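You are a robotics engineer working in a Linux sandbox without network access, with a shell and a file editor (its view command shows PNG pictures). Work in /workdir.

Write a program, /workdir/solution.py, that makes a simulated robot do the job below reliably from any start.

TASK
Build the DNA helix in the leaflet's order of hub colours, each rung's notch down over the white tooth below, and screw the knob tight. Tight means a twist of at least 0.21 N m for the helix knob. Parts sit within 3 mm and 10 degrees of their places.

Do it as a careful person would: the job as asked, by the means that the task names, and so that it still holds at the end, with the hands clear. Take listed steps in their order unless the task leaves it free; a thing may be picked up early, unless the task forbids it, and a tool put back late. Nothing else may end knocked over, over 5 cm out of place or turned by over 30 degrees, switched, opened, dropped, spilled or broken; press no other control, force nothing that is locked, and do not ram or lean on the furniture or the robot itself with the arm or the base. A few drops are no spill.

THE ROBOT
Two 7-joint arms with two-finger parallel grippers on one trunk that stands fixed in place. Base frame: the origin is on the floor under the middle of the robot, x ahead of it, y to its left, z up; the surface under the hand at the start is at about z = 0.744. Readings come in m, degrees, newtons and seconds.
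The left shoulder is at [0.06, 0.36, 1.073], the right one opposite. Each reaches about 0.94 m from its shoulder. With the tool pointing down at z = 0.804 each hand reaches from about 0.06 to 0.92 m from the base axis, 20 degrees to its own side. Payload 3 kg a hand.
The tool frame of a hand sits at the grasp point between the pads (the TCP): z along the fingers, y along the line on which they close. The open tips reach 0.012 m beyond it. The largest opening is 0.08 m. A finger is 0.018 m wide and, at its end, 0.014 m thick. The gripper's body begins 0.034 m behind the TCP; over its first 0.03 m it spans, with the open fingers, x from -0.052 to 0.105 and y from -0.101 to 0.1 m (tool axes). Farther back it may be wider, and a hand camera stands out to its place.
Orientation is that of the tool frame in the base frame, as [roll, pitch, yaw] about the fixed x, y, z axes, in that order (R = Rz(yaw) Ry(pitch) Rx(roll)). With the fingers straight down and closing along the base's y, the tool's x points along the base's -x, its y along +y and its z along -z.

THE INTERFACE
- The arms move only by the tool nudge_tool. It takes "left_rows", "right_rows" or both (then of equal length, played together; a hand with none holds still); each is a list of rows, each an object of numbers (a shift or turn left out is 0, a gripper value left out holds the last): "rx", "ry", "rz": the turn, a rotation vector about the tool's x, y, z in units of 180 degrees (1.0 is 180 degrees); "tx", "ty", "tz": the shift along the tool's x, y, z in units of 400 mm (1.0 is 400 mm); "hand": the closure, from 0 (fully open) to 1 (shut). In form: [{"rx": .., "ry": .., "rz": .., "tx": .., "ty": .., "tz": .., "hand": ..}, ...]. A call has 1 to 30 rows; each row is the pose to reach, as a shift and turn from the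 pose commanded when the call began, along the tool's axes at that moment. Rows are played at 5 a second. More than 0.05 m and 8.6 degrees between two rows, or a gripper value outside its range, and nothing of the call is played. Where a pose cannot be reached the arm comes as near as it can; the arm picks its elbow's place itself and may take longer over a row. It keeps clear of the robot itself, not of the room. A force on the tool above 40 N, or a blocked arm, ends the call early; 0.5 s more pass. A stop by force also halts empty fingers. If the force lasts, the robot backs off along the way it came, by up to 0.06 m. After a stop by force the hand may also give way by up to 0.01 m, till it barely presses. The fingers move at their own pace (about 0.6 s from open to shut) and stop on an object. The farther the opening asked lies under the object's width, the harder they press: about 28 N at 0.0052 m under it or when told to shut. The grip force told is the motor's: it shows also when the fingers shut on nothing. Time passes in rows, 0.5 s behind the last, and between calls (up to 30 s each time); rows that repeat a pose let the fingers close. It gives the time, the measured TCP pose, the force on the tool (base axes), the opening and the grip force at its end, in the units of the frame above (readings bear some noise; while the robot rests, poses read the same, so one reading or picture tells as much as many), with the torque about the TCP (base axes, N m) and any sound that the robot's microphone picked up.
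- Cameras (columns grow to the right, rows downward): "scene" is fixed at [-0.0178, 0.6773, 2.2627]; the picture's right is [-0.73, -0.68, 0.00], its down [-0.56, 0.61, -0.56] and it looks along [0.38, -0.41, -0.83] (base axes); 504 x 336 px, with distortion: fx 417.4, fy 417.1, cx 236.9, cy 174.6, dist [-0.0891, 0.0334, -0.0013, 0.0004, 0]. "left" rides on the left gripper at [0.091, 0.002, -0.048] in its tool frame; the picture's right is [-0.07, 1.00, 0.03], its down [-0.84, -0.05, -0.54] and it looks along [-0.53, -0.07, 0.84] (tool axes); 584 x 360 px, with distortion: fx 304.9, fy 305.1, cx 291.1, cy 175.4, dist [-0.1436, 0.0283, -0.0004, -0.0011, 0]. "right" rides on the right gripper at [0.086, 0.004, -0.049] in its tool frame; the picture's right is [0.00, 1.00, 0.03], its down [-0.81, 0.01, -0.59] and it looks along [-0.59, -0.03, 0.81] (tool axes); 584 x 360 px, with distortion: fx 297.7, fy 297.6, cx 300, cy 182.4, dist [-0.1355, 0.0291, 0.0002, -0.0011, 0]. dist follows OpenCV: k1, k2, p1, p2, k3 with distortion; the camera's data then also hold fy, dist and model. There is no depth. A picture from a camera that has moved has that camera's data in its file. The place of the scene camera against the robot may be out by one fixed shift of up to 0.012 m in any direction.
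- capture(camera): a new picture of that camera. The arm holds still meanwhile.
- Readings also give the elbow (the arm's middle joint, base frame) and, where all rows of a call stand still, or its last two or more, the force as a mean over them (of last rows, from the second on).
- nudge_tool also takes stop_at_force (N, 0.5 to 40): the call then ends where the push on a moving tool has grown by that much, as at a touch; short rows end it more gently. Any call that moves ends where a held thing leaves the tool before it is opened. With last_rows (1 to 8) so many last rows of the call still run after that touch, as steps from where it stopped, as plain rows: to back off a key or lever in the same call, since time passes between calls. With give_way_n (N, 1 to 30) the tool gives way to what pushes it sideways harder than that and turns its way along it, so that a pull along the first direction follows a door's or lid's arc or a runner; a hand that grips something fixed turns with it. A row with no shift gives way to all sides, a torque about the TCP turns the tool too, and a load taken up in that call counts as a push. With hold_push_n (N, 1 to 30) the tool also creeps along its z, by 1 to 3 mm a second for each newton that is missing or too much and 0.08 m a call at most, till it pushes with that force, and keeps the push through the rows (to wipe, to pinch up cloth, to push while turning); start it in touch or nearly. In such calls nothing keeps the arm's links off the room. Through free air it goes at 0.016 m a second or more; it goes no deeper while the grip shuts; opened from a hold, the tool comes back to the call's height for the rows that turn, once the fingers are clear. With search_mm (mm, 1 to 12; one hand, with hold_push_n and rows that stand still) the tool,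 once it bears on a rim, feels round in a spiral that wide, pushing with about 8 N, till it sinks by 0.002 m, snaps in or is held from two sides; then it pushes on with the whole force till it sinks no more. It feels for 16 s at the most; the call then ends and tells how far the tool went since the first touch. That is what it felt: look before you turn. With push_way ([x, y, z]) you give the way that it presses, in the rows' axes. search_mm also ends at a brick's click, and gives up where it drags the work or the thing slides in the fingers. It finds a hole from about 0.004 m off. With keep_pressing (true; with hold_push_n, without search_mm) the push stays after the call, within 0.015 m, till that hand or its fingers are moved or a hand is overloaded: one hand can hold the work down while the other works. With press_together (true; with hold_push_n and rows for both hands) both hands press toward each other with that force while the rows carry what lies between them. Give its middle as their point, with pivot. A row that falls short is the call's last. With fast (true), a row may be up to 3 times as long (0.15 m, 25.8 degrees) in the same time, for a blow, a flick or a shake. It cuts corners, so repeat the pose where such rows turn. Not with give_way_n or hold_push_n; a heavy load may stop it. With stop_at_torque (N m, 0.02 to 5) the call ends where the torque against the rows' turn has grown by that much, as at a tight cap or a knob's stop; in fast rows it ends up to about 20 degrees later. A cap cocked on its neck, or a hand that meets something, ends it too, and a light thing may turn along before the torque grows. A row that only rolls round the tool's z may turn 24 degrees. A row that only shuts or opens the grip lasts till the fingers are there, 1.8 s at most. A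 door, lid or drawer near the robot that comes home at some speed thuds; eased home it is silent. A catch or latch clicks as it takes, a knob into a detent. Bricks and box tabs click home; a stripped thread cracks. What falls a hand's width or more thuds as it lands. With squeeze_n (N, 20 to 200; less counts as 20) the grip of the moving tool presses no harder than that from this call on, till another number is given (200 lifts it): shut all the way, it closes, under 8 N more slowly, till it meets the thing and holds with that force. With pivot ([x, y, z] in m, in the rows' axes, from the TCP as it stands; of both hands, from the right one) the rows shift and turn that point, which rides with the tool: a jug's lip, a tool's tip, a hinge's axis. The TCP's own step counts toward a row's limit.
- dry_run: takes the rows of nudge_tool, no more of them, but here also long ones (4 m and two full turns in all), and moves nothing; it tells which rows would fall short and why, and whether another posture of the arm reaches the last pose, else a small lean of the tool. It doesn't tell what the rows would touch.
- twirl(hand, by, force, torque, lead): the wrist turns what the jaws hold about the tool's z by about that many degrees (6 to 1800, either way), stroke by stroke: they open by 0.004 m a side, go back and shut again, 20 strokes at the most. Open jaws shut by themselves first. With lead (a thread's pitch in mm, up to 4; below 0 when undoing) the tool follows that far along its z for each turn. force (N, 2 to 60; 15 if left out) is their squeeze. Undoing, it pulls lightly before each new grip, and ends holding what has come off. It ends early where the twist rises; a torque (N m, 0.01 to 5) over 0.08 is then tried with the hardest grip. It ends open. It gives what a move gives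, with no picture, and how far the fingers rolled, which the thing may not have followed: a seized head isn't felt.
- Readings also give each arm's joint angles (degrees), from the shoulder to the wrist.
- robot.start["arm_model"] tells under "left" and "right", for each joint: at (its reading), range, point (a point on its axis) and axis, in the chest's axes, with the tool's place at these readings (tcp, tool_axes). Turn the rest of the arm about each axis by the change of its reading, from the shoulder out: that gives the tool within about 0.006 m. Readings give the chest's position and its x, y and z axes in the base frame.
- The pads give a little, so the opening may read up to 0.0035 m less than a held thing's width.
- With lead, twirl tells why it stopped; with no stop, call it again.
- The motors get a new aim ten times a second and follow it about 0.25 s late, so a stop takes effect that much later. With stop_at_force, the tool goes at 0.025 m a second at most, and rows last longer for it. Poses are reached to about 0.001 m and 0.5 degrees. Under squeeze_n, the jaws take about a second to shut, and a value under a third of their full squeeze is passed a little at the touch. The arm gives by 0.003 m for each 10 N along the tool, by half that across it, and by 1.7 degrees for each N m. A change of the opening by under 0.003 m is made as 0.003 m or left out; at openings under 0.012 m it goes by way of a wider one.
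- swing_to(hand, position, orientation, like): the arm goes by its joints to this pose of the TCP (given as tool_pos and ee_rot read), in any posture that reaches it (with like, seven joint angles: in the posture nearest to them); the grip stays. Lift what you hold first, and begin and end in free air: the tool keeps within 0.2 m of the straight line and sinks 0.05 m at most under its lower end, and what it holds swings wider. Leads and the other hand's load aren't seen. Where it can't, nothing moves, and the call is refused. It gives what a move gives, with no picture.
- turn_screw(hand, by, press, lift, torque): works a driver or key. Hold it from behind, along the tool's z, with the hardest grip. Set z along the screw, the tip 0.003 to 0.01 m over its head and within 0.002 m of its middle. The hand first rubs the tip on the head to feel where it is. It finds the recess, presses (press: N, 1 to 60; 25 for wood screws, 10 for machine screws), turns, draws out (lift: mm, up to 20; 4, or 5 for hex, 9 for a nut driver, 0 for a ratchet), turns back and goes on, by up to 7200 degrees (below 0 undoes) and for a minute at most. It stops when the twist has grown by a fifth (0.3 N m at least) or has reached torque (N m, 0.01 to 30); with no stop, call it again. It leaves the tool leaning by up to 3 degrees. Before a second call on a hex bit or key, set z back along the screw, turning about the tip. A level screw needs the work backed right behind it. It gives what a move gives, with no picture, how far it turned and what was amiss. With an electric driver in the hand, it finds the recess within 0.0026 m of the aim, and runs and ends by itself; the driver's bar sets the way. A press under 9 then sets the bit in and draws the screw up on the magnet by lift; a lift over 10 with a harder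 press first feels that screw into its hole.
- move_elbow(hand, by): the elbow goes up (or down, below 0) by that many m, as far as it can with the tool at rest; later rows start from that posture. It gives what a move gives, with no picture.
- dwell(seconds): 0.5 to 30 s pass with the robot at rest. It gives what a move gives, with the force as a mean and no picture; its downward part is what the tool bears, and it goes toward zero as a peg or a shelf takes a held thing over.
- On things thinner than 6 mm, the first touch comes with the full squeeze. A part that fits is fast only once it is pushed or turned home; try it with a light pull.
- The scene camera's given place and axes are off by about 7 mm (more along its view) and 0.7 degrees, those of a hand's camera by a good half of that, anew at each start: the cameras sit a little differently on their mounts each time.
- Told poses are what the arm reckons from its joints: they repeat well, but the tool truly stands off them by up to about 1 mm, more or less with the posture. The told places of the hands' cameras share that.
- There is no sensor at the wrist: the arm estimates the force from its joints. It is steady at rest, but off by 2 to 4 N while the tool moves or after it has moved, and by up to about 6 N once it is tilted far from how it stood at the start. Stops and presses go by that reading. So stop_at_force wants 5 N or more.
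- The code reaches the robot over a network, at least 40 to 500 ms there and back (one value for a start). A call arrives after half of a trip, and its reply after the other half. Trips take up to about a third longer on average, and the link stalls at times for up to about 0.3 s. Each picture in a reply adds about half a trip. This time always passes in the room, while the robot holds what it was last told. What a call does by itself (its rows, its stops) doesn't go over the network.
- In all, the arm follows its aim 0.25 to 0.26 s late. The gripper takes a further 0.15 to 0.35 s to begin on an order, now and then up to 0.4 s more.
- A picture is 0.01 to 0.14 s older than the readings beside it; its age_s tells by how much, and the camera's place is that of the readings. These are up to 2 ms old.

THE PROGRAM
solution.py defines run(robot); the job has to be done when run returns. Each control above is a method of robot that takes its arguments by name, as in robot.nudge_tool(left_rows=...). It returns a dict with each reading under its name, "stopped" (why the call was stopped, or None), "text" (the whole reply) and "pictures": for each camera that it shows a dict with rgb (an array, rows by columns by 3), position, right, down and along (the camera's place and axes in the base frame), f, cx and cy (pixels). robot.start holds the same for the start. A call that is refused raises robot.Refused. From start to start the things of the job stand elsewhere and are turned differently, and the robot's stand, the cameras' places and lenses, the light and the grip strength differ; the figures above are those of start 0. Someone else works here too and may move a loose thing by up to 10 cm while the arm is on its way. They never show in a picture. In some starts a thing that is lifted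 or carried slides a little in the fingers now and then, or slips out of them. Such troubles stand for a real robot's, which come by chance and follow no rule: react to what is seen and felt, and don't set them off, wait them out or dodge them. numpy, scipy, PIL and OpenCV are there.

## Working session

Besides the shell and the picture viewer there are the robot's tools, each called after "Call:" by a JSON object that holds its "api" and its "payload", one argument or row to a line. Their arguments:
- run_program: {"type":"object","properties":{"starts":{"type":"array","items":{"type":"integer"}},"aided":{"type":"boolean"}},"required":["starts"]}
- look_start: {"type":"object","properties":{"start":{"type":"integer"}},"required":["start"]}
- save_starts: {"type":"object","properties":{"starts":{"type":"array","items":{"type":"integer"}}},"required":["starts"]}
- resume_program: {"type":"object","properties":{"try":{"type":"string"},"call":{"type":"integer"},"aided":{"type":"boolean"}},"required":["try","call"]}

Start 0 reads:
clock: 0.0
left_tool_pos: [0.5692, 0.1929, 1.0827]
left_ee_rot: [179.9, 0.0, 180.0]
left_wrist_force: [0.0, 0.0, -0.1]
left_torque: [-0.01, 0.0, 0.0]
left_opening: 0.08
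left_grasp_force: 0.0
left_joint angles: [13.2, -2.5, 4.9, 119.7, 0.2, 62.8, 18.0]
left_elbow: [0.125, 0.3369, 1.3921]
right_tool_pos: [0.5735, -0.2497, 1.0953]
right_ee_rot: [180.0, 0.0, 180.0]
right_wrist_force: [0.0, 0.0, 0.0]
right_torque: [0.0, 0.0, 0.01]
right_opening: 0.08
right_grasp_force: 0.0
right_joint angles: [6.7, -4.9, 5.3, 120.6, 0.5, 64.2, 11.8]
right_elbow: [0.114, -0.3461, 1.395]
chest position: [0.0, -0.0003, 1.073]
chest axes: [[1.0, -0.0002, 0.0], [0.0002, 1.0, 0.0], [0.0, 0.0, 1.0]]
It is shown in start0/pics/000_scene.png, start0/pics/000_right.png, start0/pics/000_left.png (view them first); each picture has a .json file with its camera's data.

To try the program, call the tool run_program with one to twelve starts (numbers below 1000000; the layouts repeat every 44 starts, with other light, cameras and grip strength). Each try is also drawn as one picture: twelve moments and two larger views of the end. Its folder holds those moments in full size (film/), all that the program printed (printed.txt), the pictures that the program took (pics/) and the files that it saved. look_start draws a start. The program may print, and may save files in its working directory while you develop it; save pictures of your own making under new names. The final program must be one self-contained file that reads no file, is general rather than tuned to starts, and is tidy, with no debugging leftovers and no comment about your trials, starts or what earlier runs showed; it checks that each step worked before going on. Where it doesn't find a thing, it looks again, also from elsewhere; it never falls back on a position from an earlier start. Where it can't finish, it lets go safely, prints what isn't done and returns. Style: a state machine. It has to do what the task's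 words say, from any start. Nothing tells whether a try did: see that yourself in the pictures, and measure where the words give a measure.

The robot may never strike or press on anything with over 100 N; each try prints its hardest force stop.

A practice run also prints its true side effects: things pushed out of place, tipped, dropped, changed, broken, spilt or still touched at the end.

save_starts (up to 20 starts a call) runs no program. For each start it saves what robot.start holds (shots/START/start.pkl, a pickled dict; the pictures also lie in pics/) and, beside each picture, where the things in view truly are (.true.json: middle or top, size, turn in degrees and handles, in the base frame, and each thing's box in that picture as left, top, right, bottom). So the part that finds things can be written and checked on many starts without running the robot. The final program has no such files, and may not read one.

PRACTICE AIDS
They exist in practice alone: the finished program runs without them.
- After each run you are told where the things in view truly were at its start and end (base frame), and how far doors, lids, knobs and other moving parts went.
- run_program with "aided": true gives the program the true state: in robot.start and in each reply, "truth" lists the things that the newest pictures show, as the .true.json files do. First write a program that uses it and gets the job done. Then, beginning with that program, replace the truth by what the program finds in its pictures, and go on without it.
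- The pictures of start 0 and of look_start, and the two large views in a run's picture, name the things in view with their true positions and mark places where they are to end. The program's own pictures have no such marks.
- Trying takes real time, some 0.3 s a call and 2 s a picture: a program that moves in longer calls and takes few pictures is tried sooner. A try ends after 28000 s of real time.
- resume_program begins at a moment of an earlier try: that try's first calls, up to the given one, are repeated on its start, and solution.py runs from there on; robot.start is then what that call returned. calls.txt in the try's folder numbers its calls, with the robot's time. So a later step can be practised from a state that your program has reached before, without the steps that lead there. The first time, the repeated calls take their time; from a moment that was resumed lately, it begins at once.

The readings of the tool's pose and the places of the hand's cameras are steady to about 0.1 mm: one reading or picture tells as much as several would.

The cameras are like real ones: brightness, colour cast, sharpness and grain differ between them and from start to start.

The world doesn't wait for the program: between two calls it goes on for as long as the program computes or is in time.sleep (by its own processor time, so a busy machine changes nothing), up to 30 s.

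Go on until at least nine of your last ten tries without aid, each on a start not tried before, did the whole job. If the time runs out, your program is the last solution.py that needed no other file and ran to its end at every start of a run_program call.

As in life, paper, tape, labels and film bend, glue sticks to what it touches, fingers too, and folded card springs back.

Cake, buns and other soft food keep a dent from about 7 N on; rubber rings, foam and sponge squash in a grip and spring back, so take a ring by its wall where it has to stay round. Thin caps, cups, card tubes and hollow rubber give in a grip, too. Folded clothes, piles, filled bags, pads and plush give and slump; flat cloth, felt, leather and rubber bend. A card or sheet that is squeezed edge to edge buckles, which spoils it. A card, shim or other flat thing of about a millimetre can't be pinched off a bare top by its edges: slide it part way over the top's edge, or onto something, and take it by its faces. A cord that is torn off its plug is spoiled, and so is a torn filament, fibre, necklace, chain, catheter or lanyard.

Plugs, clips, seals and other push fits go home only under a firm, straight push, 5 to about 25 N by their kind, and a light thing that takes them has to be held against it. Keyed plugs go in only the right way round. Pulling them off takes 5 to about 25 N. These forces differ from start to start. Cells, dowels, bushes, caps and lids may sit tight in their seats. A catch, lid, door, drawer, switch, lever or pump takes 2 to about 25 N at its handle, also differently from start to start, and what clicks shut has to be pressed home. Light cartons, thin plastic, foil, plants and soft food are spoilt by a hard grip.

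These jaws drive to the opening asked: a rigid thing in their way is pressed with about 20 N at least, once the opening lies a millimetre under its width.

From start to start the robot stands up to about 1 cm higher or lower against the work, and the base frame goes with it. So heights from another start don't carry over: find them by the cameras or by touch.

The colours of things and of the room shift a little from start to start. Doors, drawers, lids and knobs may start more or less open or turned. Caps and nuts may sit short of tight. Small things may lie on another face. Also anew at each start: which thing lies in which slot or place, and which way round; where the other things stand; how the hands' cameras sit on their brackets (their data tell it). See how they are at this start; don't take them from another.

```bash
cd /workdir; ls -laR . | head -50; cat start0/pics/*.json; nproc; free -g; python3 -c "import cv2, scipy, numpy; print(cv2.__version__, scipy.__version__, numpy.__version__)"
```

```text
.:
total 16
drwxr-xr-x  4 agent agent 4096 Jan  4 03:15 .
drwxr-xr-x 22 root  root  4096 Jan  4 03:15 ..
drwxr-xr-x  2 agent agent 4096 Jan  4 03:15 pics
drwxr-xr-x  3 agent agent 4096 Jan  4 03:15 start0

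./pics:
total 8
drwxr-xr-x 2 agent agent 4096 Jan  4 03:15 .
drwxr-xr-x 4 agent agent 4096 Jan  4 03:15 ..

./start0:
total 12
drwxr-xr-x 3 agent agent 4096 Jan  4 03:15 .
drwxr-xr-x 4 agent agent 4096 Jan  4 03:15 ..
drwxr-xr-x 2 agent agent 4096 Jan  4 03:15 pics

./start0/pics:
total 876
drwxr-xr-x 2 agent agent   4096 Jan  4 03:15 .
drwxr-xr-x 3 agent agent   4096 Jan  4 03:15 ..
-rw-r--r-- 1 agent agent    279 Jan  1  1970 000_left.json
-rw-r--r-- 1 agent agent 304935 Jan  1  1970 000_left.png
-rw-r--r-- 1 agent agent    279 Jan  1  1970 000_right.json
-rw-r--r-- 1 agent agent 268158 Jan  1  1970 000_right.png
-rw-r--r-- 1 agent agent    278 Jan  1  1970 000_scene.json
-rw-r--r-- 1 agent agent 296679 Jan  1  1970 000_scene.png
{"position": [0.4798, 0.1945, 1.131], "right": [0.0743, 0.9969, -0.0285], "down": [0.8431, -0.0475, 0.5356], "along": [0.5326, -0.0639, -0.8439], "f": 304.9, "cx": 291.1, "cy": 175.4, "fy": 305.1, "dist": [-0.1436, 0.0283, -0.0004, -0.0011, 0], "model": "radial", "age_s": 0.093}{"position": [0.4872, -0.2455, 1.1437], "right": [0.0044, 0.9995, -0.0309], "down": [0.8097, 0.0146, 0.5867], "along": [0.5869, -0.0276, -0.8092], "f": 297.7, "cx": 300.0, "cy": 182.4, "fy": 297.6, "dist": [-0.1355, 0.0291, 0.0002, -0.0011, 0], "model": "radial", "age_s": 0.082}{"position": [-0.0178, 0.6773, 2.2627], "right": [-0.7336, -0.6795, 0.0], "down": [-0.5648, 0.6098, -0.556], "along": [0.3778, -0.4079, -0.8312], "f": 417.4, "cx": 236.9, "cy": 174.6, "fy": 417.1, "dist": [-0.0891, 0.0334, -0.0013, 0.0004, 0], "model": "radial", "age_s": 0.075}2
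               total        used        free      shared  buff/cache   available
Mem:               3           0           3           0           0           3
Swap:              0           0           0
4.12.0 1.16.1 2.3.5
```

View /workdir/start0/pics/000_scene.png

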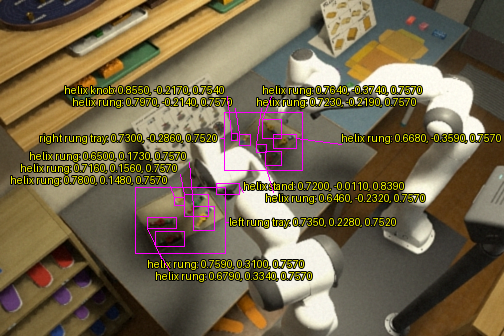

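View /workdir/start0/pics/000_right.png

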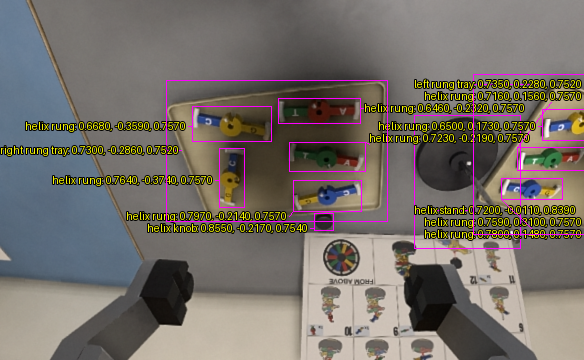

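View /workdir/start0/pics/000_left.png

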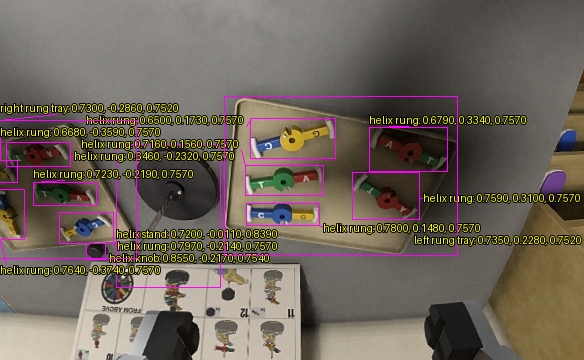

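Call:
{"api": "save_starts", "payload": {
  "starts": [0,1,2,3,4,5,6,7,8,9,10,11,12,13,14,15,16,17,18,19]
}}

```text
shots/0: start.pkl, pics/000_scene.true.json, pics/000_right.true.json, pics/000_left.true.json
shots/1: start.pkl, pics/000_scene.true.json, pics/000_right.true.json, pics/000_left.true.json
shots/2: start.pkl, pics/000_scene.true.json, pics/000_right.true.json, pics/000_left.true.json
shots/3: start.pkl, pics/000_scene.true.json, pics/000_right.true.json, pics/000_left.true.json
shots/4: start.pkl, pics/000_scene.true.json, pics/000_right.true.json, pics/000_left.true.json
shots/5: start.pkl, pics/000_scene.true.json, pics/000_right.true.json, pics/000_left.true.json
shots/6: start.pkl, pics/000_scene.true.json, pics/000_right.true.json, pics/000_left.true.json
shots/7: start.pkl, pics/000_scene.true.json, pics/000_right.true.json, pics/000_left.true.json
shots/8: start.pkl, pics/000_scene.true.json, pics/000_right.true.json, pics/000_left.true.json
shots/9: start.pkl, pics/000_scene.true.json, pics/000_right.true.json, pics/000_left.true.json
shots/10: start.pkl, pics/000_scene.true.json, pics/000_right.true.json, pics/000_left.true.json
shots/11: start.pkl, pics/000_scene.true.json, pics/000_right.true.json, pics/000_left.true.json
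shots/12: start.pkl, pics/000_scene.true.json, pics/000_right.true.json, pics/000_left.true.json
shots/13: start.pkl, pics/000_scene.true.json, pics/000_right.true.json, pics/000_left.true.json
shots/14: start.pkl, pics/000_scene.true.json, pics/000_right.true.json, pics/000_left.true.json
shots/15: start.pkl, pics/000_scene.true.json, pics/000_right.true.json, pics/000_left.true.json
shots/16: start.pkl, pics/000_scene.true.json, pics/000_right.true.json, pics/000_left.true.json
shots/17: start.pkl, pics/000_scene.true.json, pics/000_right.true.json, pics/000_left.true.json
shots/18: start.pkl, pics/000_scene.true.json, pics/000_right.true.json, pics/000_left.true.json
shots/19: start.pkl, pics/000_scene.true.json, pics/000_right.true.json, pics/000_left.true.json
```

```bash
cd /workdir; ls -R shots/0; cat shots/0/pics/000_left.true.json; echo; cat shots/0/pics/000_scene.true.json; python3 -c "
import pickle
d=pickle.load(open('shots/0/start.pkl','rb'))
for k,v in d.items():
    if k=='pictures':
        for c,p in v.items(): print(c,{a:(b if a!='rgb' else b.shape) for a,b in p.items()})
    else: print(k,v)
"
```

```text
shots/0:
pics
start.pkl

shots/0/pics:
000_left.json
000_left.png
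000_left.true.json
000_right.json
000_right.png
000_right.true.json
000_scene.json
000_scene.png
000_scene.true.json
{"time_s": 0.0, "things": [{"name": "helix stand", "centre": [0.72, -0.011, 0.839], "size": [0.13, 0.13, 0.191], "yaw": 179.0, "tilt": 0, "foot_top_z": [0.744, 0.935], "box": [116, 145, 220, 287]}, {"name": "helix rung", "centre": [0.759, 0.31, 0.757], "size": [0.116, 0.036, 0.019], "yaw": -127.0, "tilt": 0, "foot_top_z": [0.748, 0.767], "box": [352, 172, 419, 219]}, {"name": "helix rung", "centre": [0.78, 0.148, 0.757], "size": [0.116, 0.036, 0.019], "yaw": 84.0, "tilt": 0, "foot_top_z": [0.748, 0.767], "box": [246, 203, 319, 225]}, {"name": "helix rung", "centre": [0.723, -0.219, 0.757], "size": [0.116, 0.036, 0.019], "yaw": 80.0, "tilt": 0, "foot_top_z": [0.748, 0.767], "box": [33, 182, 96, 205]}, {"name": "helix rung", "centre": [0.668, -0.359, 0.757], "size": [0.116, 0.036, 0.019], "yaw": -102.0, "tilt": 0, "foot_top_z": [0.748, 0.767], "box": [-23, 160, 17, 182]}, {"name": "helix rung", "centre": [0.764, -0.374, 0.757], "size": [0.116, 0.036, 0.019], "yaw": 166.0, "tilt": 0, "foot_top_z": [0.748, 0.767], "box": [-11, 189, 24, 239]}, {"name": "helix rung", "centre": [0.646, -0.232, 0.757], "size": [0.116, 0.036, 0.019], "yaw": -88.0, "tilt": 0, "foot_top_z": [0.748, 0.767], "box": [6, 142, 70, 166]}, {"name": "helix rung", "centre": [0.716, 0.156, 0.757], "size": [0.116, 0.036, 0.019], "yaw": 96.0, "tilt": 0, "foot_top_z": [0.748, 0.767], "box": [245, 165, 323, 195]}, {"name": "helix rung", "centre": [0.797, -0.214, 0.757], "size": [0.116, 0.036, 0.019], "yaw": -73.0, "tilt": 0, "foot_top_z": [0.748, 0.767], "box": [59, 212, 113, 243]}, {"name": "helix rung", "centre": [0.679, 0.334, 0.757], "size": [0.116, 0.036, 0.019], "yaw": 64.0, "tilt": 0, "foot_top_z":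 [0.748, 0.767], "box": [369, 127, 447, 171]}, {"name": "helix rung", "centre": [0.65, 0.173, 0.757], "size": [0.116, 0.036, 0.019], "yaw": -78.0, "tilt": 0, "foot_top_z": [0.748, 0.767], "box": [250, 118, 335, 158]}, {"name": "helix knob", "centre": [0.855, -0.217, 0.754], "size": [0.032, 0.032, 0.021], "yaw": 174.0, "tilt": 0, "foot_top_z": [0.744, 0.765], "box": [86, 243, 105, 259]}, {"name": "left rung tray", "centre": [0.735, 0.228, 0.752], "size": [0.31, 0.225, 0.016], "yaw": -105.0, "tilt": 0, "foot_top_z": [0.744, 0.76], "box": [224, 96, 457, 255]}, {"name": "right rung tray", "centre": [0.73, -0.286, 0.752], "size": [0.31, 0.225, 0.016], "yaw": -83.0, "tilt": 0, "foot_top_z": [0.744, 0.76], "box": [-23, 120, 136, 258]}]}
{"time_s": 0.0, "things": [{"name": "helix stand", "centre": [0.72, -0.011, 0.839], "size": [0.13, 0.13, 0.191], "yaw": 179.0, "tilt": 0, "foot_top_z": [0.744, 0.935], "box": [216, 183, 239, 194]}, {"name": "helix rung", "centre": [0.759, 0.31, 0.757], "size": [0.116, 0.036, 0.019], "yaw": -127.0, "tilt": 0, "foot_top_z": [0.748, 0.767], "box": [147, 217, 176, 228]}, {"name": "helix rung", "centre": [0.78, 0.148, 0.757], "size": [0.116, 0.036, 0.019], "yaw": 84.0, "tilt": 0, "foot_top_z": [0.748, 0.767], "box": [174, 197, 184, 205]}, {"name": "helix rung", "centre": [0.723, -0.219, 0.757], "size": [0.116, 0.036, 0.019], "yaw": 80.0, "tilt": 0, "foot_top_z": [0.748, 0.767], "box": [256, 144, 266, 152]}, {"name": "helix rung", "centre": [0.668, -0.359, 0.757], "size": [0.116, 0.036, 0.019], "yaw": -102.0, "tilt": 0, "foot_top_z": [0.748, 0.767], "box": [273, 134, 296, 148]}, {"name": "helix rung", "centre": [0.764, -0.374, 0.757], "size": [0.116, 0.036, 0.019], "yaw": 166.0, "tilt": 0, "foot_top_z": [0.748, 0.767], "box": [262, 119, 281, 138]}, {"name":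 "helix rung", "centre": [0.646, -0.232, 0.757], "size": [0.116, 0.036, 0.019], "yaw": -88.0, "tilt": 0, "foot_top_z": [0.748, 0.767], "box": [265, 151, 281, 165]}, {"name": "helix rung", "centre": [0.716, 0.156, 0.757], "size": [0.116, 0.036, 0.019], "yaw": 96.0, "tilt": 0, "foot_top_z": [0.748, 0.767], "box": [184, 194, 208, 216]}, {"name": "helix rung", "centre": [0.797, -0.214, 0.757], "size": [0.116, 0.036, 0.019], "yaw": -73.0, "tilt": 0, "foot_top_z": [0.748, 0.767], "box": [239, 134, 250, 145]}, {"name": "helix rung", "centre": [0.679, 0.334, 0.757], "size": [0.116, 0.036, 0.019], "yaw": 64.0, "tilt": 0, "foot_top_z": [0.748, 0.767], "box": [155, 231, 184, 246]}, {"name": "helix rung", "centre": [0.65, 0.173, 0.757], "size": [0.116, 0.036, 0.019], "yaw": -78.0, "tilt": 0, "foot_top_z": [0.748, 0.767], "box": [193, 206, 214, 230]}, {"name": "helix knob", "centre": [0.855, -0.217, 0.754], "size": [0.032, 0.032, 0.021], "yaw": 174.0, "tilt": 0, "foot_top_z": [0.744, 0.765], "box": [231, 133, 237, 140]}, {"name": "left rung tray", "centre": [0.735, 0.228, 0.752], "size": [0.31, 0.225, 0.016], "yaw": -105.0, "tilt": 0, "foot_top_z": [0.744, 0.76], "box": [135, 187, 225, 253]}, {"name": "right rung tray", "centre": [0.73, -0.286, 0.752], "size": [0.31, 0.225, 0.016], "yaw": -83.0, "tilt": 0, "foot_top_z": [0.744, 0.76], "box": [224, 112, 302, 170]}]}stopped None
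text clock: 0.0
left_tool_pos: [0.5692, 0.1929, 1.0827]
left_ee_rot: [179.9, 0.0, 180.0]
left_wrist_force: [0.0, 0.0, -0.1]
left_torque: [-0.01, 0.0, 0.0]
left_opening: 0.08
left_grasp_force: 0.0
left_joint angles: [13.2, -2.5, 4.9, 119.7, 0.2, 62.8, 18.0]
left_elbow: [0.125, 0.3369, 1.3921]
right_tool_pos: [0.5735, -0.2497, 1.0953]
right_ee_rot: [180.0, 0.0, 180.0]
right_wrist_force: [0.0, 0.0, 0.0]
right_torque: [0.0, 0.0, 0.01]
right_opening: 0.08
right_grasp_force: 0.0
right_joint angles: [6.7, -4.9, 5.3, 120.6, 0.5, 64.2, 11.8]
right_elbow: [0.114, -0.3461, 1.395]
chest position: [0.0, -0.0003, 1.073]
chest axes: [[1.0, -0.0002, 0.0], [0.0002, 1.0, 0.0], [0.0, 0.0, 1.0]]
clock 0.0
left_tool_pos [0.5692, 0.1929, 1.0827]
left_ee_rot [179.9, 0.0, 180.0]
left_wrist_force [0.0, 0.0, -0.1]
left_torque [-0.01, 0.0, 0.0]
left_opening 0.08
left_grasp_force 0.0
left_joint angles [13.2, -2.5, 4.9, 119.7, 0.2, 62.8, 18.0]
left_elbow [0.125, 0.3369, 1.3921]
right_tool_pos [0.5735, -0.2497, 1.0953]
right_ee_rot [180.0, 0.0, 180.0]
right_wrist_force [0.0, 0.0, 0.0]
right_torque [0.0, 0.0, 0.01]
right_opening 0.08
right_grasp_force 0.0
right_joint angles [6.7, -4.9, 5.3, 120.6, 0.5, 64.2, 11.8]
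right_elbow [0.114, -0.3461, 1.395]
chest position [0.0, -0.0003, 1.073]
chest axes [[1.0, -0.0002, 0.0], [0.0002, 1.0, 0.0], [0.0, 0.0, 1.0]]
scene {'position': array([-0.0178,  0.6773,  2.2627]), 'right': array([-0.7336, -0.6795,  0.    ]), 'down': array([-0.5648,  0.6098, -0.556 ]), 'along': array([ 0.3778, -0.4079, -0.8312]), 'f': 417.4, 'cx': 236.9, 'cy': 174.6, 'fy': 417.1, 'dist': array([-0.0891,  0.0334, -0.0013,  0.0004,  0.    ]), 'model': 'radial', 'age_s': 0.075, 'rgb': (336, 504, 3)}
right {'position': array([ 0.4872, -0.2455,  1.1437]), 'right': array([ 0.0044,  0.9995, -0.0309]), 'down': array([0.8097, 0.0146, 0.5867]), 'along': array([ 0.5869, -0.0276, -0.8092]), 'f': 297.7, 'cx': 300.0, 'cy': 182.4, 'fy': 297.6, 'dist': array([-0.1355,  0.0291,  0.0002, -0.0011,  0.    ]), 'model': 'radial', 'age_s': 0.082, 'rgb': (360, 584, 3)}
left {'position': array([0.4798, 0.1945, 1.131 ]), 'right': array([ 0.0743,  0.9969, -0.0285]), 'down': array([ 0.8431, -0.0475,  0.5356]), 'along': array([ 0.5326, -0.0639, -0.8439]), 'f': 304.9, 'cx': 291.1, 'cy': 175.4, 'fy': 305.1, 'dist': array([-0.1436,  0.0283, -0.0004, -0.0011,  0.    ]), 'model': 'radial', 'age_s': 0.093, 'rgb': (360, 584, 3)}
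arm_model {'left': {'at': [13.2, -2.47, 4.9, 119.7, 0.18, 62.83, 17.98], 'range': [[-164.0, 164.0], [-99.0, 99.0], [-164.0, 164.0], [6.0, 174.0], [-164.0, 164.0], [-33.0, 179.0], [-209.0, 119.0]], 'point': [[0.06, 0.36, 0.0], [0.06, 0.36, 0.0], [0.0468, 0.3631, 0.3157], [0.1251, 0.3375, 0.3192], [0.4856, 0.2201, 0.2168], [0.4856, 0.2201, 0.2168], [0.5692, 0.193, 0.1097]], 'axis': [[0.0, 0.0, -1.0], [0.2284, 0.9736, 0.0], [0.0419, -0.0098, -0.9991], [0.3106, 0.9505, 0.0037], [-0.8457, 0.2746, 0.4577], [0.3093, 0.951, 0.001], [0.0008, -0.0013, 1.0]], 'slides': [False, False, False, False, False, False, False], 'tcp': [0.5692, 0.1931, 0.0097], 'tool_axes': [[-1.0, 0.0006, 0.0008], [0.0006, 1.0, 0.0013], [-0.0008, 0.0013, -1.0]]}, 'right': {'at': [6.68, -4.86, 5.32, 120.61, 0.5, 64.21, 11.77], 'range': [[-164.0, 164.0], [-99.0, 99.0], [-164.0, 164.0], [6.0, 174.0], [-164.0, 164.0], [-33.0, 179.0], [-209.0, 119.0]], 'point': [[0.06, -0.36, 0.0], [0.06, -0.36, 0.0], [0.0334, -0.3631, 0.3149], [0.1138, -0.346, 0.3218], [0.4873, -0.2675, 0.2292], [0.4873, -0.2675, 0.2292], [0.5735, -0.2495, 0.1222]], 'axis': [[0.0, 0.0, 1.0], [-0.1164, 0.9932, 0.0], [-0.0842, -0.0099, 0.9964], [-0.2076, 0.9782, -0.0079], [0.8816, 0.1836, -0.4348], [-0.2039, 0.979, -0.0001], [0.0003, 0.0, -1.0]], 'slides': [False, False, False, False, False, False, False], 'tcp': [0.5735, -0.2495, 0.0222], 'tool_axes': [[-1.0, 0.0001, -0.0003], [0.0001, 1.0, 0.0], [0.0003, 0.0, -1.0]]}}
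```

Call:
{"api": "look_start", "payload": {
  "start": 1
}}

```text
clock: 0.0
left_tool_pos: [0.5509, 0.16, 1.0432]
left_ee_rot: [-180.0, -0.1, -179.9]
left_wrist_force: [-0.1, 0.0, 0.0]
left_torque: [0.01, -0.01, 0.0]
left_opening: 0.08
left_grasp_force: 0.1
left_joint angles: [16.6, -1.2, 5.5, 124.2, 0.2, 57.0, 22.2]
left_elbow: [0.1299, 0.331, 1.391]
right_tool_pos: [0.5424, -0.3769, 1.0146]
right_ee_rot: [180.0, 0.0, -180.0]
right_wrist_force: [0.1, 0.0, 0.0]
right_torque: [0.01, 0.02, 0.0]
right_opening: 0.08
right_grasp_force: 0.2
right_joint angles: [-2.7, -7.1, 0.6, 135.7, 0.1, 51.4, -2.0]
right_elbow: [0.103, -0.3611, 1.397]
chest position: [-0.0001, -0.0001, 1.0731]
chest axes: [[1.0, 0.0005, 0.0], [-0.0005, 1.0, 0.0], [0.0, 0.0, 1.0]]
pictures: runs/002_start1/pics/000_scene.png, runs/002_start1/pics/000_right.png, runs/002_start1/pics/000_left.png
```

```bash
cd /workdir; mkdir -p tmp; cat > up.py <<'E'
import sys,cv2
# usage: up.py in out scale [x0 y0 x1 y1]
im=cv2.imread(sys.argv[1]); s=float(sys.argv[3])
if len(sys.argv)>4:
    x0,y0,x1,y1=map(int,sys.argv[4:8]); im=im[y0:y1,x0:x1]
cv2.imwrite(sys.argv[2],cv2.resize(im,None,fx=s,fy=s,interpolation=cv2.INTER_CUBIC))
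E
python3 up.py shots/0/pics/000_left.png tmp/a.png 3; python3 up.py shots/0/pics/000_right.png tmp/b.png 3; python3 up.py shots/0/pics/000_scene.png tmp/c.png 3; python3 up.py runs/002_start1/pics/000_right.png tmp/d.png 3
```

```text
(no output)
```

View /workdir/tmp/a.png

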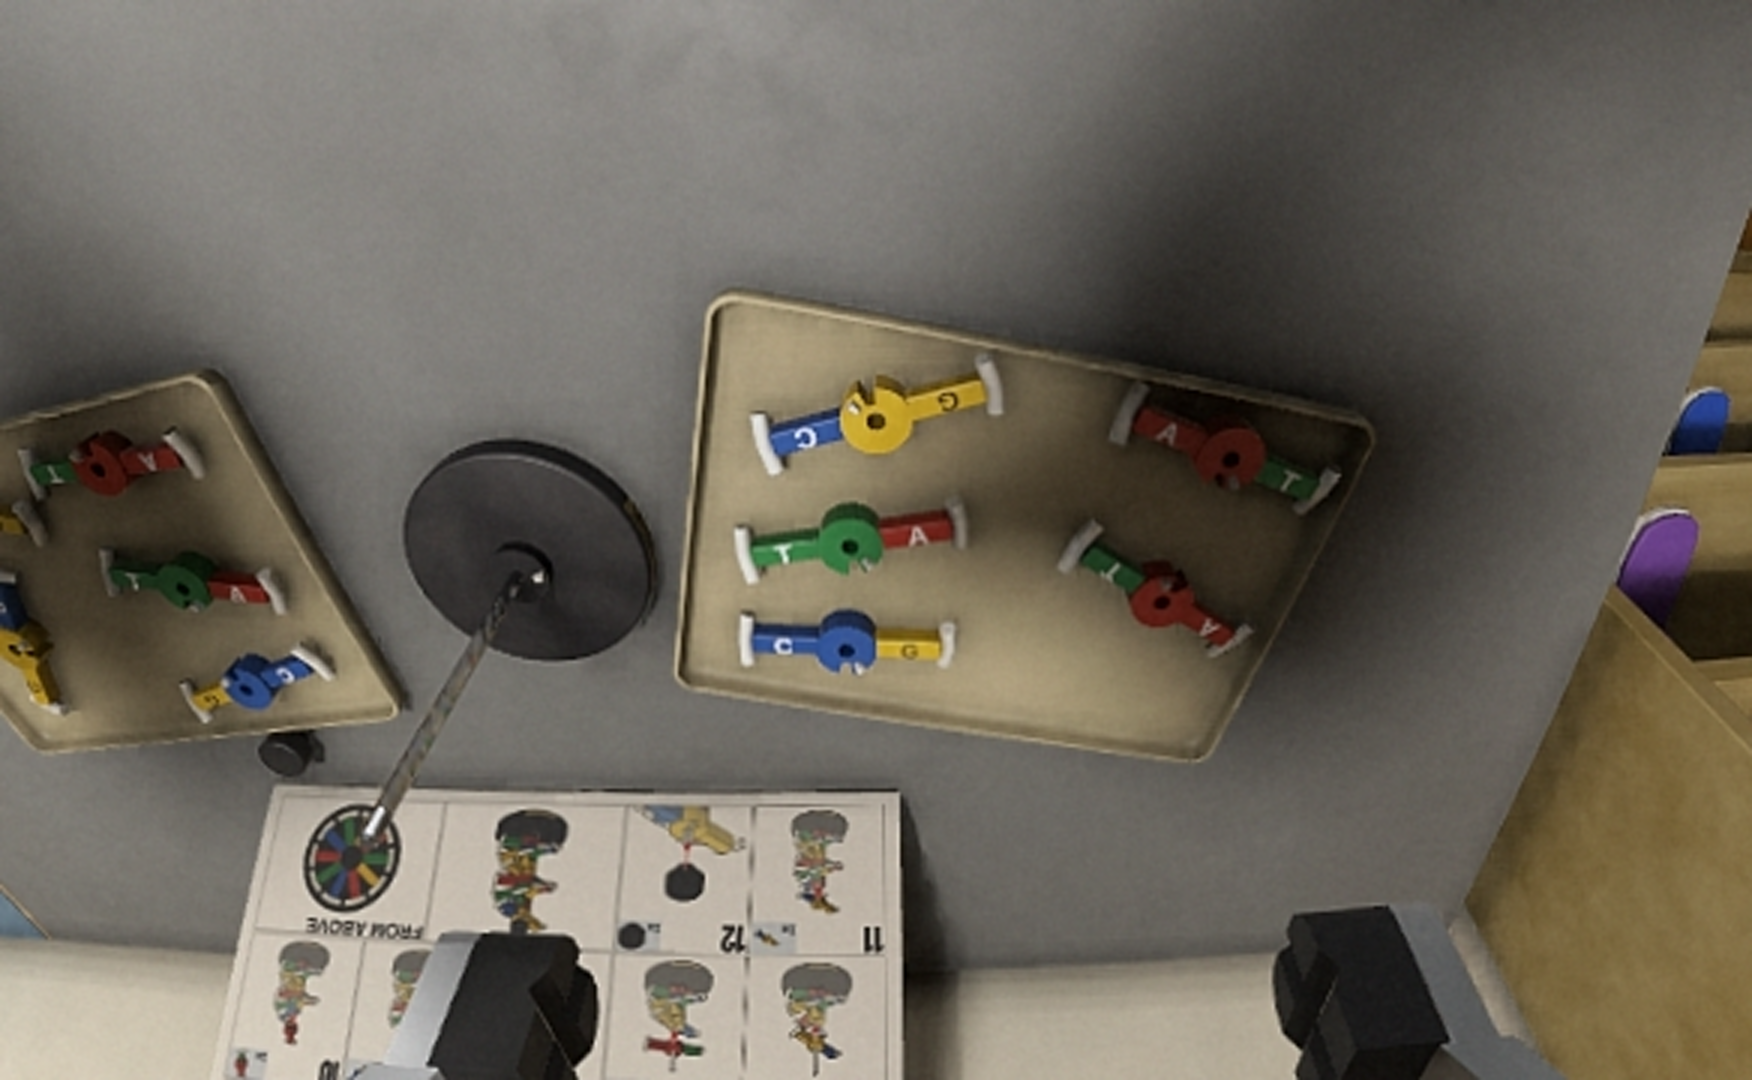

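View /workdir/tmp/b.png

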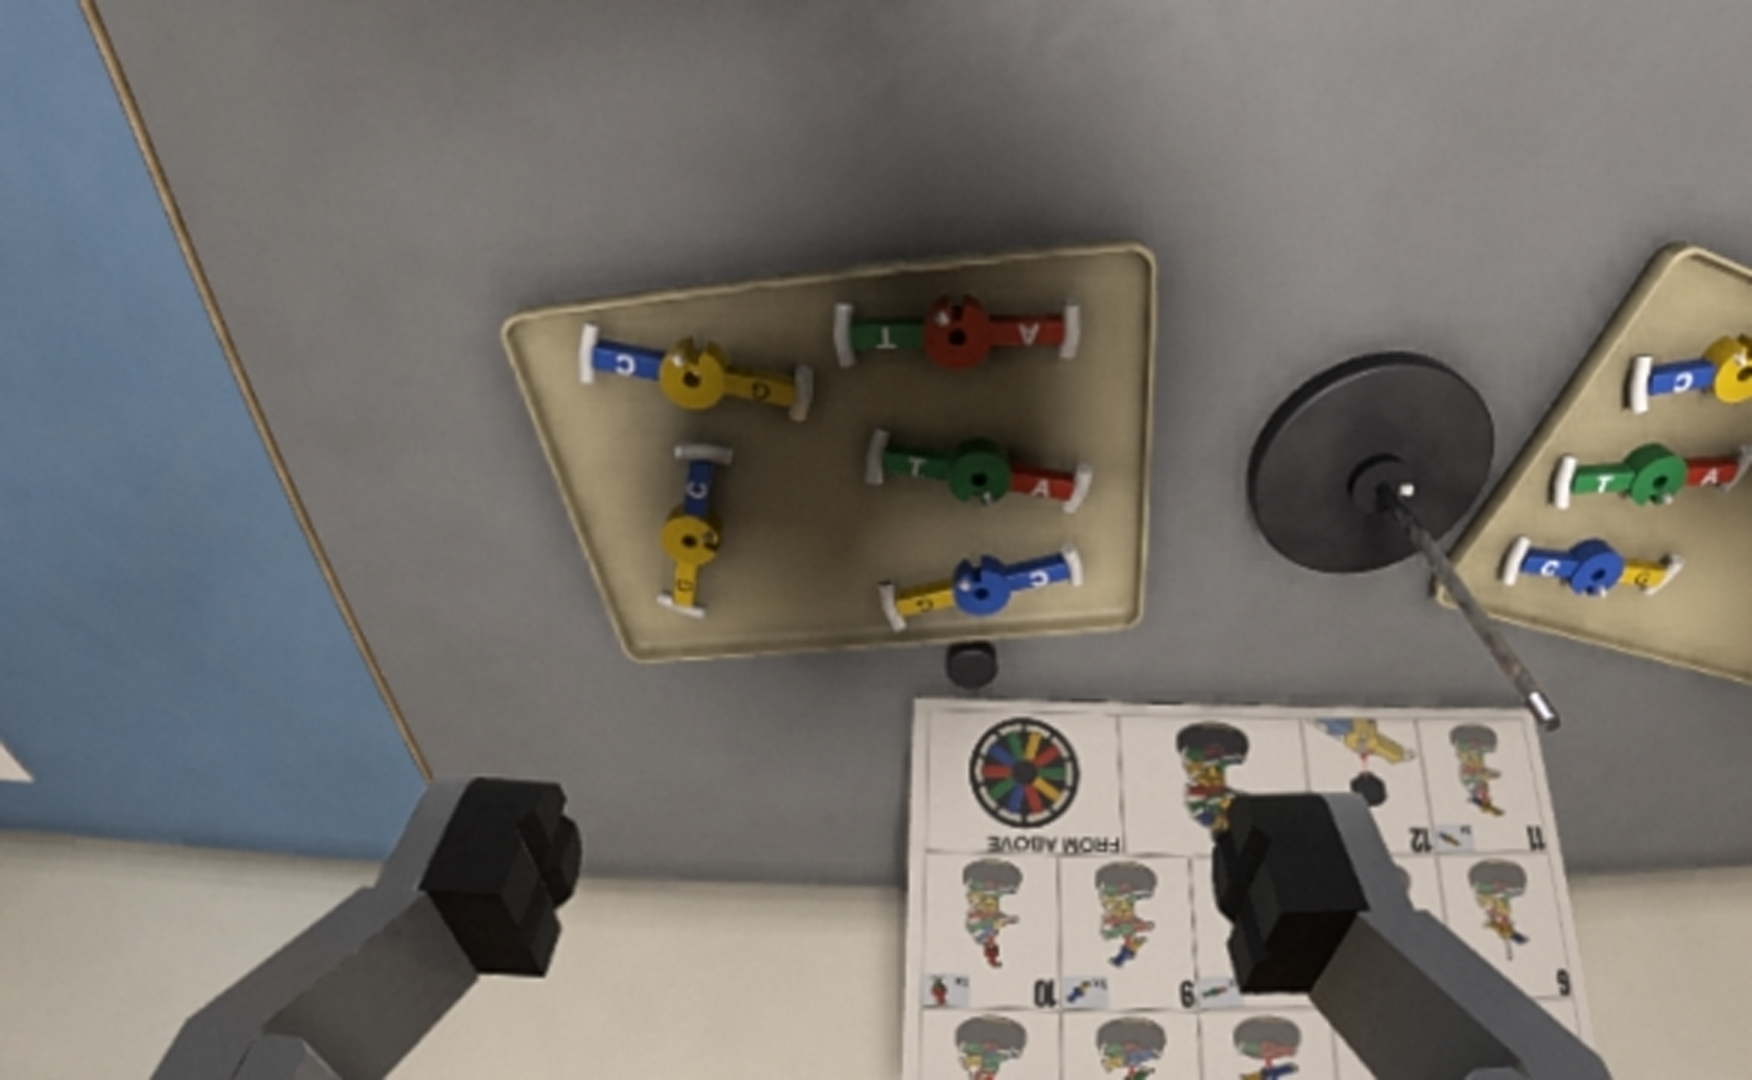

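View /workdir/tmp/c.png

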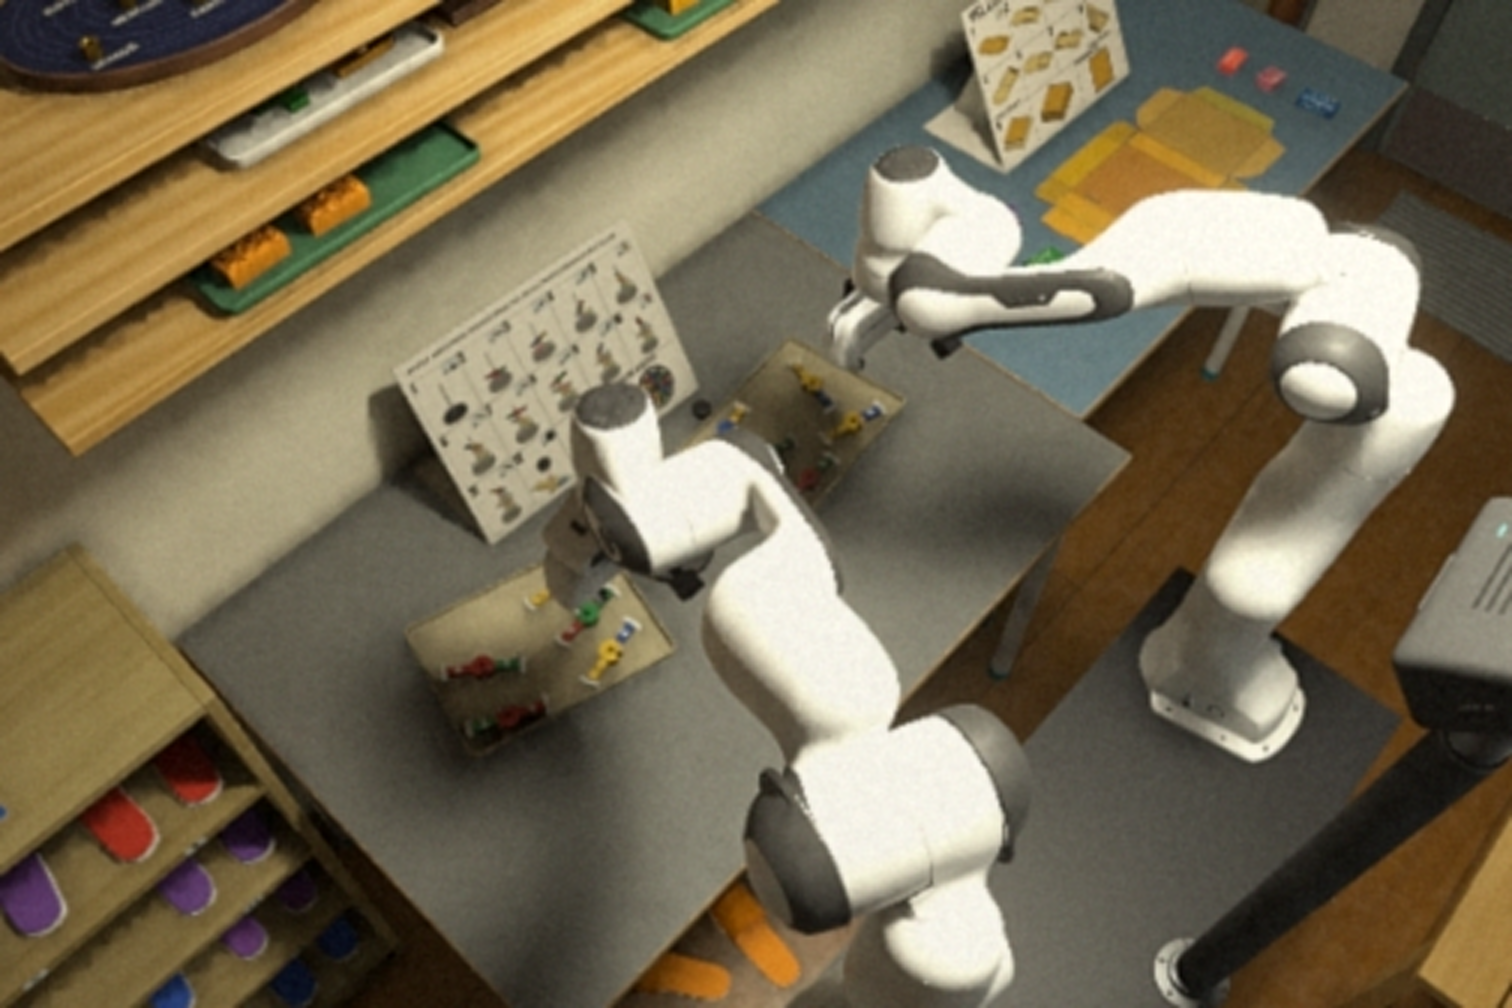

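```bash
cd /workdir; cat > summ.py <<'E'
import json,glob,sys
for s in range(44):
    things={}
    fs=glob.glob(f'shots/{s}/pics/*.true.json')
    if not fs: continue
    for f in fs:
        for t in json.load(open(f))['things']:
            things[(t['name'],tuple(t['centre']))]=t
    r=[t for t in things.values() if t['name']=='helix rung']
    o=[t for t in things.values() if t['name']!='helix rung']
    print(s,len(r),'rx %.2f..%.2f ry %.2f..%.2f'%(min(t['centre'][0] for t in r),max(t['centre'][0] for t in r),min(t['centre'][1] for t in r),max(t['centre'][1] for t in r)), set((tuple(t['size']),t['tilt']) for t in r))
    print('    ',' | '.join('%s %s %s %s'%(t['name'].replace('helix ','').replace(' rung',''),t['centre'],t['yaw'],t['size'] if 'tray' not in t['name'] else '') for t in sorted(o,key=lambda t:t['name'])))
E
python3 summ.py
python3 - <<'E'
import cv2,numpy as np
ims=[]
for s in range(1,10):
    ims.append(cv2.imread(f'/workdir/shots/{s}/pics/000_left.png'))
cv2.imwrite('/workdir/tmp/a.png',np.vstack([np.hstack(ims[i*3:i*3+3]) for i in range(3)]))
ims=[]
for s in range(1,10):
    ims.append(cv2.resize(cv2.imread(f'/workdir/shots/{s}/pics/000_scene.png'),(584,390)))
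cv2.imwrite('/workdir/tmp/b.png',np.vstack([np.hstack(ims[i*3:i*3+3]) for i in range(3)]))
E
```

```text
0 10 rx 0.65..0.80 ry -0.37..0.33 {((0.116, 0.036, 0.019), 0)}
     knob [0.855, -0.217, 0.754] 174.0 [0.032, 0.032, 0.021] | stand [0.72, -0.011, 0.839] 179.0 [0.13, 0.13, 0.191] | left tray [0.735, 0.228, 0.752] -105.0  | right tray [0.73, -0.286, 0.752] -83.0 
1 10 rx 0.58..0.87 ry -0.36..0.31 {((0.116, 0.036, 0.019), 0)}
     knob [0.845, -0.343, 0.755] -9.0 [0.032, 0.032, 0.021] | leaflet [0.943, 0.132, 0.873] -78.0 [0.42, 0.193, 0.265] | stand [0.765, -0.041, 0.836] -98.0 [0.13, 0.13, 0.191] | left tray [0.674, 0.23, 0.749] -82.0  | right tray [0.786, -0.281, 0.749] -94.0 
2 10 rx 0.59..0.86 ry -0.37..0.30 {((0.116, 0.036, 0.019), 0)}
     knob [0.866, -0.299, 0.754] 7.0 [0.032, 0.032, 0.021] | stand [0.649, -0.043, 0.835] 25.0 [0.13, 0.13, 0.191] | left tray [0.679, 0.221, 0.748] -71.0 
3 10 rx 0.67..0.86 ry -0.27..0.43 {((0.116, 0.036, 0.019), 0)}
     knob [0.889, -0.2, 0.757] -85.0 [0.032, 0.032, 0.021] | stand [0.746, 0.053, 0.838] -11.0 [0.13, 0.13, 0.191] | left tray [0.733, 0.348, 0.75] -78.0  | right tray [0.811, -0.174, 0.75] -78.0 
4 10 rx 0.66..0.89 ry -0.34..0.32 {((0.116, 0.036, 0.019), 0)}
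     knob [0.891, -0.352, 0.764] 85.0 [0.032, 0.032, 0.021] | stand [0.698, -0.042, 0.845] 168.0 [0.13, 0.13, 0.191] | left tray [0.763, 0.227, 0.757] -72.0  | right tray [0.817, -0.282, 0.757] -82.0 
5 10 rx 0.61..0.78 ry -0.45..0.24 {((0.116, 0.036, 0.019), 0)}
     knob [0.759, -0.487, 0.748] 51.0 [0.032, 0.032, 0.021] | stand [0.621, -0.133, 0.829] 84.0 [0.13, 0.13, 0.191] | left tray [0.736, 0.142, 0.741] -102.0  | right tray [0.685, -0.378, 0.741] -92.0 
6 10 rx 0.70..0.86 ry -0.43..0.23 {((0.116, 0.036, 0.019), 0)}
     knob [0.868, -0.433, 0.758] -180.0 [0.032, 0.032, 0.021] | stand [0.77, -0.123, 0.839] 163.0 [0.13, 0.13, 0.191] | left tray [0.795, 0.127, 0.752] -106.0  | right tray [0.787, -0.369, 0.752] -93.0 
7 10 rx 0.62..0.81 ry -0.32..0.37 {((0.116, 0.036, 0.019), 0)}
     knob [0.901, -0.293, 0.752] -49.0 [0.032, 0.032, 0.021] | leaflet [0.956, 0.047, 0.874] -81.0 [0.42, 0.193, 0.265] | stand [0.694, 0.013, 0.837] 101.0 [0.13, 0.13, 0.191] | left tray [0.686, 0.28, 0.75] -81.0  | right tray [0.751, -0.244, 0.75] -87.0 
8 10 rx 0.57..0.73 ry -0.42..0.27 {((0.116, 0.036, 0.019), 0)}
     knob [0.798, -0.298, 0.748] 59.0 [0.032, 0.032, 0.021] | leaflet [0.927, -0.007, 0.87] -86.0 [0.42, 0.193, 0.265] | stand [0.655, -0.095, 0.833] 154.0 [0.13, 0.13, 0.191] | left tray [0.651, 0.179, 0.746] -100.0  | right tray [0.656, -0.344, 0.746] -92.0 
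9 10 rx 0.63..0.79 ry -0.51..0.21 {((0.116, 0.036, 0.019), 0)}
     knob [0.815, -0.425, 0.764] -125.0 [0.032, 0.032, 0.021] | leaflet [0.978, -0.106, 0.882] -87.0 [0.42, 0.193, 0.265] | stand [0.743, -0.161, 0.845] -21.0 [0.13, 0.13, 0.191] | left tray [0.708, 0.124, 0.758] -85.0  | right tray [0.761, -0.412, 0.758] -69.0 
10 10 rx 0.59..0.76 ry -0.49..0.19 {((0.116, 0.036, 0.019), 0)}
     knob [0.733, -0.501, 0.755] 57.0 [0.032, 0.032, 0.021] | stand [0.599, -0.137, 0.836] -86.0 [0.13, 0.13, 0.191] | left tray [0.726, 0.095, 0.749] -109.0  | right tray [0.661, -0.395, 0.749] -93.0 
11 10 rx 0.53..0.78 ry -0.44..0.25 {((0.116, 0.036, 0.019), 0)}
     knob [0.679, -0.456, 0.752] 157.0 [0.032, 0.032, 0.021] | stand [0.577, -0.096, 0.833] -84.0 [0.13, 0.13, 0.191] | left tray [0.689, 0.174, 0.745] -80.0  | right tray [0.62, -0.345, 0.745] -82.0 
12 10 rx 0.62..0.84 ry -0.39..0.27 {((0.116, 0.036, 0.019), 0)}
     knob [0.901, -0.437, 0.748] -47.0 [0.032, 0.032, 0.021] | stand [0.736, -0.063, 0.829] -90.0 [0.13, 0.13, 0.191] | left tray [0.696, 0.18, 0.742] -79.0  | right tray [0.789, -0.322, 0.742] -78.0 
13 10 rx 0.66..0.88 ry -0.41..0.25 {((0.116, 0.036, 0.019), 0)}
     knob [0.891, -0.439, 0.745] 135.0 [0.032, 0.032, 0.021] | stand [0.754, -0.077, 0.826] -66.0 [0.13, 0.13, 0.191]
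14 10 rx 0.59..0.78 ry -0.37..0.30 {((0.116, 0.036, 0.019), 0)}
     knob [0.786, -0.301, 0.752] -131.0 [0.032, 0.032, 0.021] | leaflet [0.952, -0.009, 0.871] -92.0 [0.42, 0.193, 0.265] | stand [0.64, -0.014, 0.833] -106.0 [0.13, 0.13, 0.191] | left tray [0.682, 0.256, 0.746] -77.0  | right tray [0.707, -0.274, 0.746] -69.0 
15 10 rx 0.58..0.75 ry -0.27..0.41 {((0.116, 0.036, 0.019), 0)}
     knob [0.705, -0.262, 0.764] 59.0 [0.032, 0.032, 0.021] | leaflet [0.922, 0.11, 0.882] -95.0 [0.42, 0.193, 0.265] | stand [0.649, 0.073, 0.845] -98.0 [0.13, 0.13, 0.191] | left tray [0.697, 0.331, 0.758] -100.0  | right tray [0.652, -0.187, 0.758] -96.0 
16 10 rx 0.62..0.83 ry -0.61..0.10 {((0.116, 0.036, 0.019), 0)}
     knob [0.765, -0.514, 0.757] -112.0 [0.032, 0.032, 0.021] | stand [0.735, -0.246, 0.838] 76.0 [0.13, 0.13, 0.191] | right tray [0.711, -0.509, 0.75] -82.0 
17 10 rx 0.62..0.79 ry -0.48..0.18 {((0.116, 0.036, 0.019), 0)}
     knob [0.817, -0.493, 0.751] -159.0 [0.032, 0.032, 0.021] | stand [0.686, -0.141, 0.836] -120.0 [0.13, 0.13, 0.191] | left tray [0.747, 0.092, 0.748] -114.0  | right tray [0.689, -0.41, 0.748] -101.0 
18 10 rx 0.56..0.81 ry -0.34..0.34 {((0.116, 0.036, 0.019), 0)}
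     knob [0.717, -0.392, 0.753] 118.0 [0.032, 0.032, 0.021] | stand [0.666, -0.02, 0.834] 96.0 [0.13, 0.13, 0.191] | left tray [0.754, 0.245, 0.747] -98.0  | right tray [0.661, -0.268, 0.747] -107.0 
19 10 rx 0.64..0.83 ry -0.25..0.42 {((0.116, 0.036, 0.019), 0)}
     knob [0.902, -0.242, 0.746] 131.0 [0.032, 0.032, 0.021] | stand [0.69, 0.085, 0.827] -87.0 [0.13, 0.13, 0.191] | left tray [0.705, 0.337, 0.739] -86.0  | right tray [0.791, -0.171, 0.739] -71.0 
```

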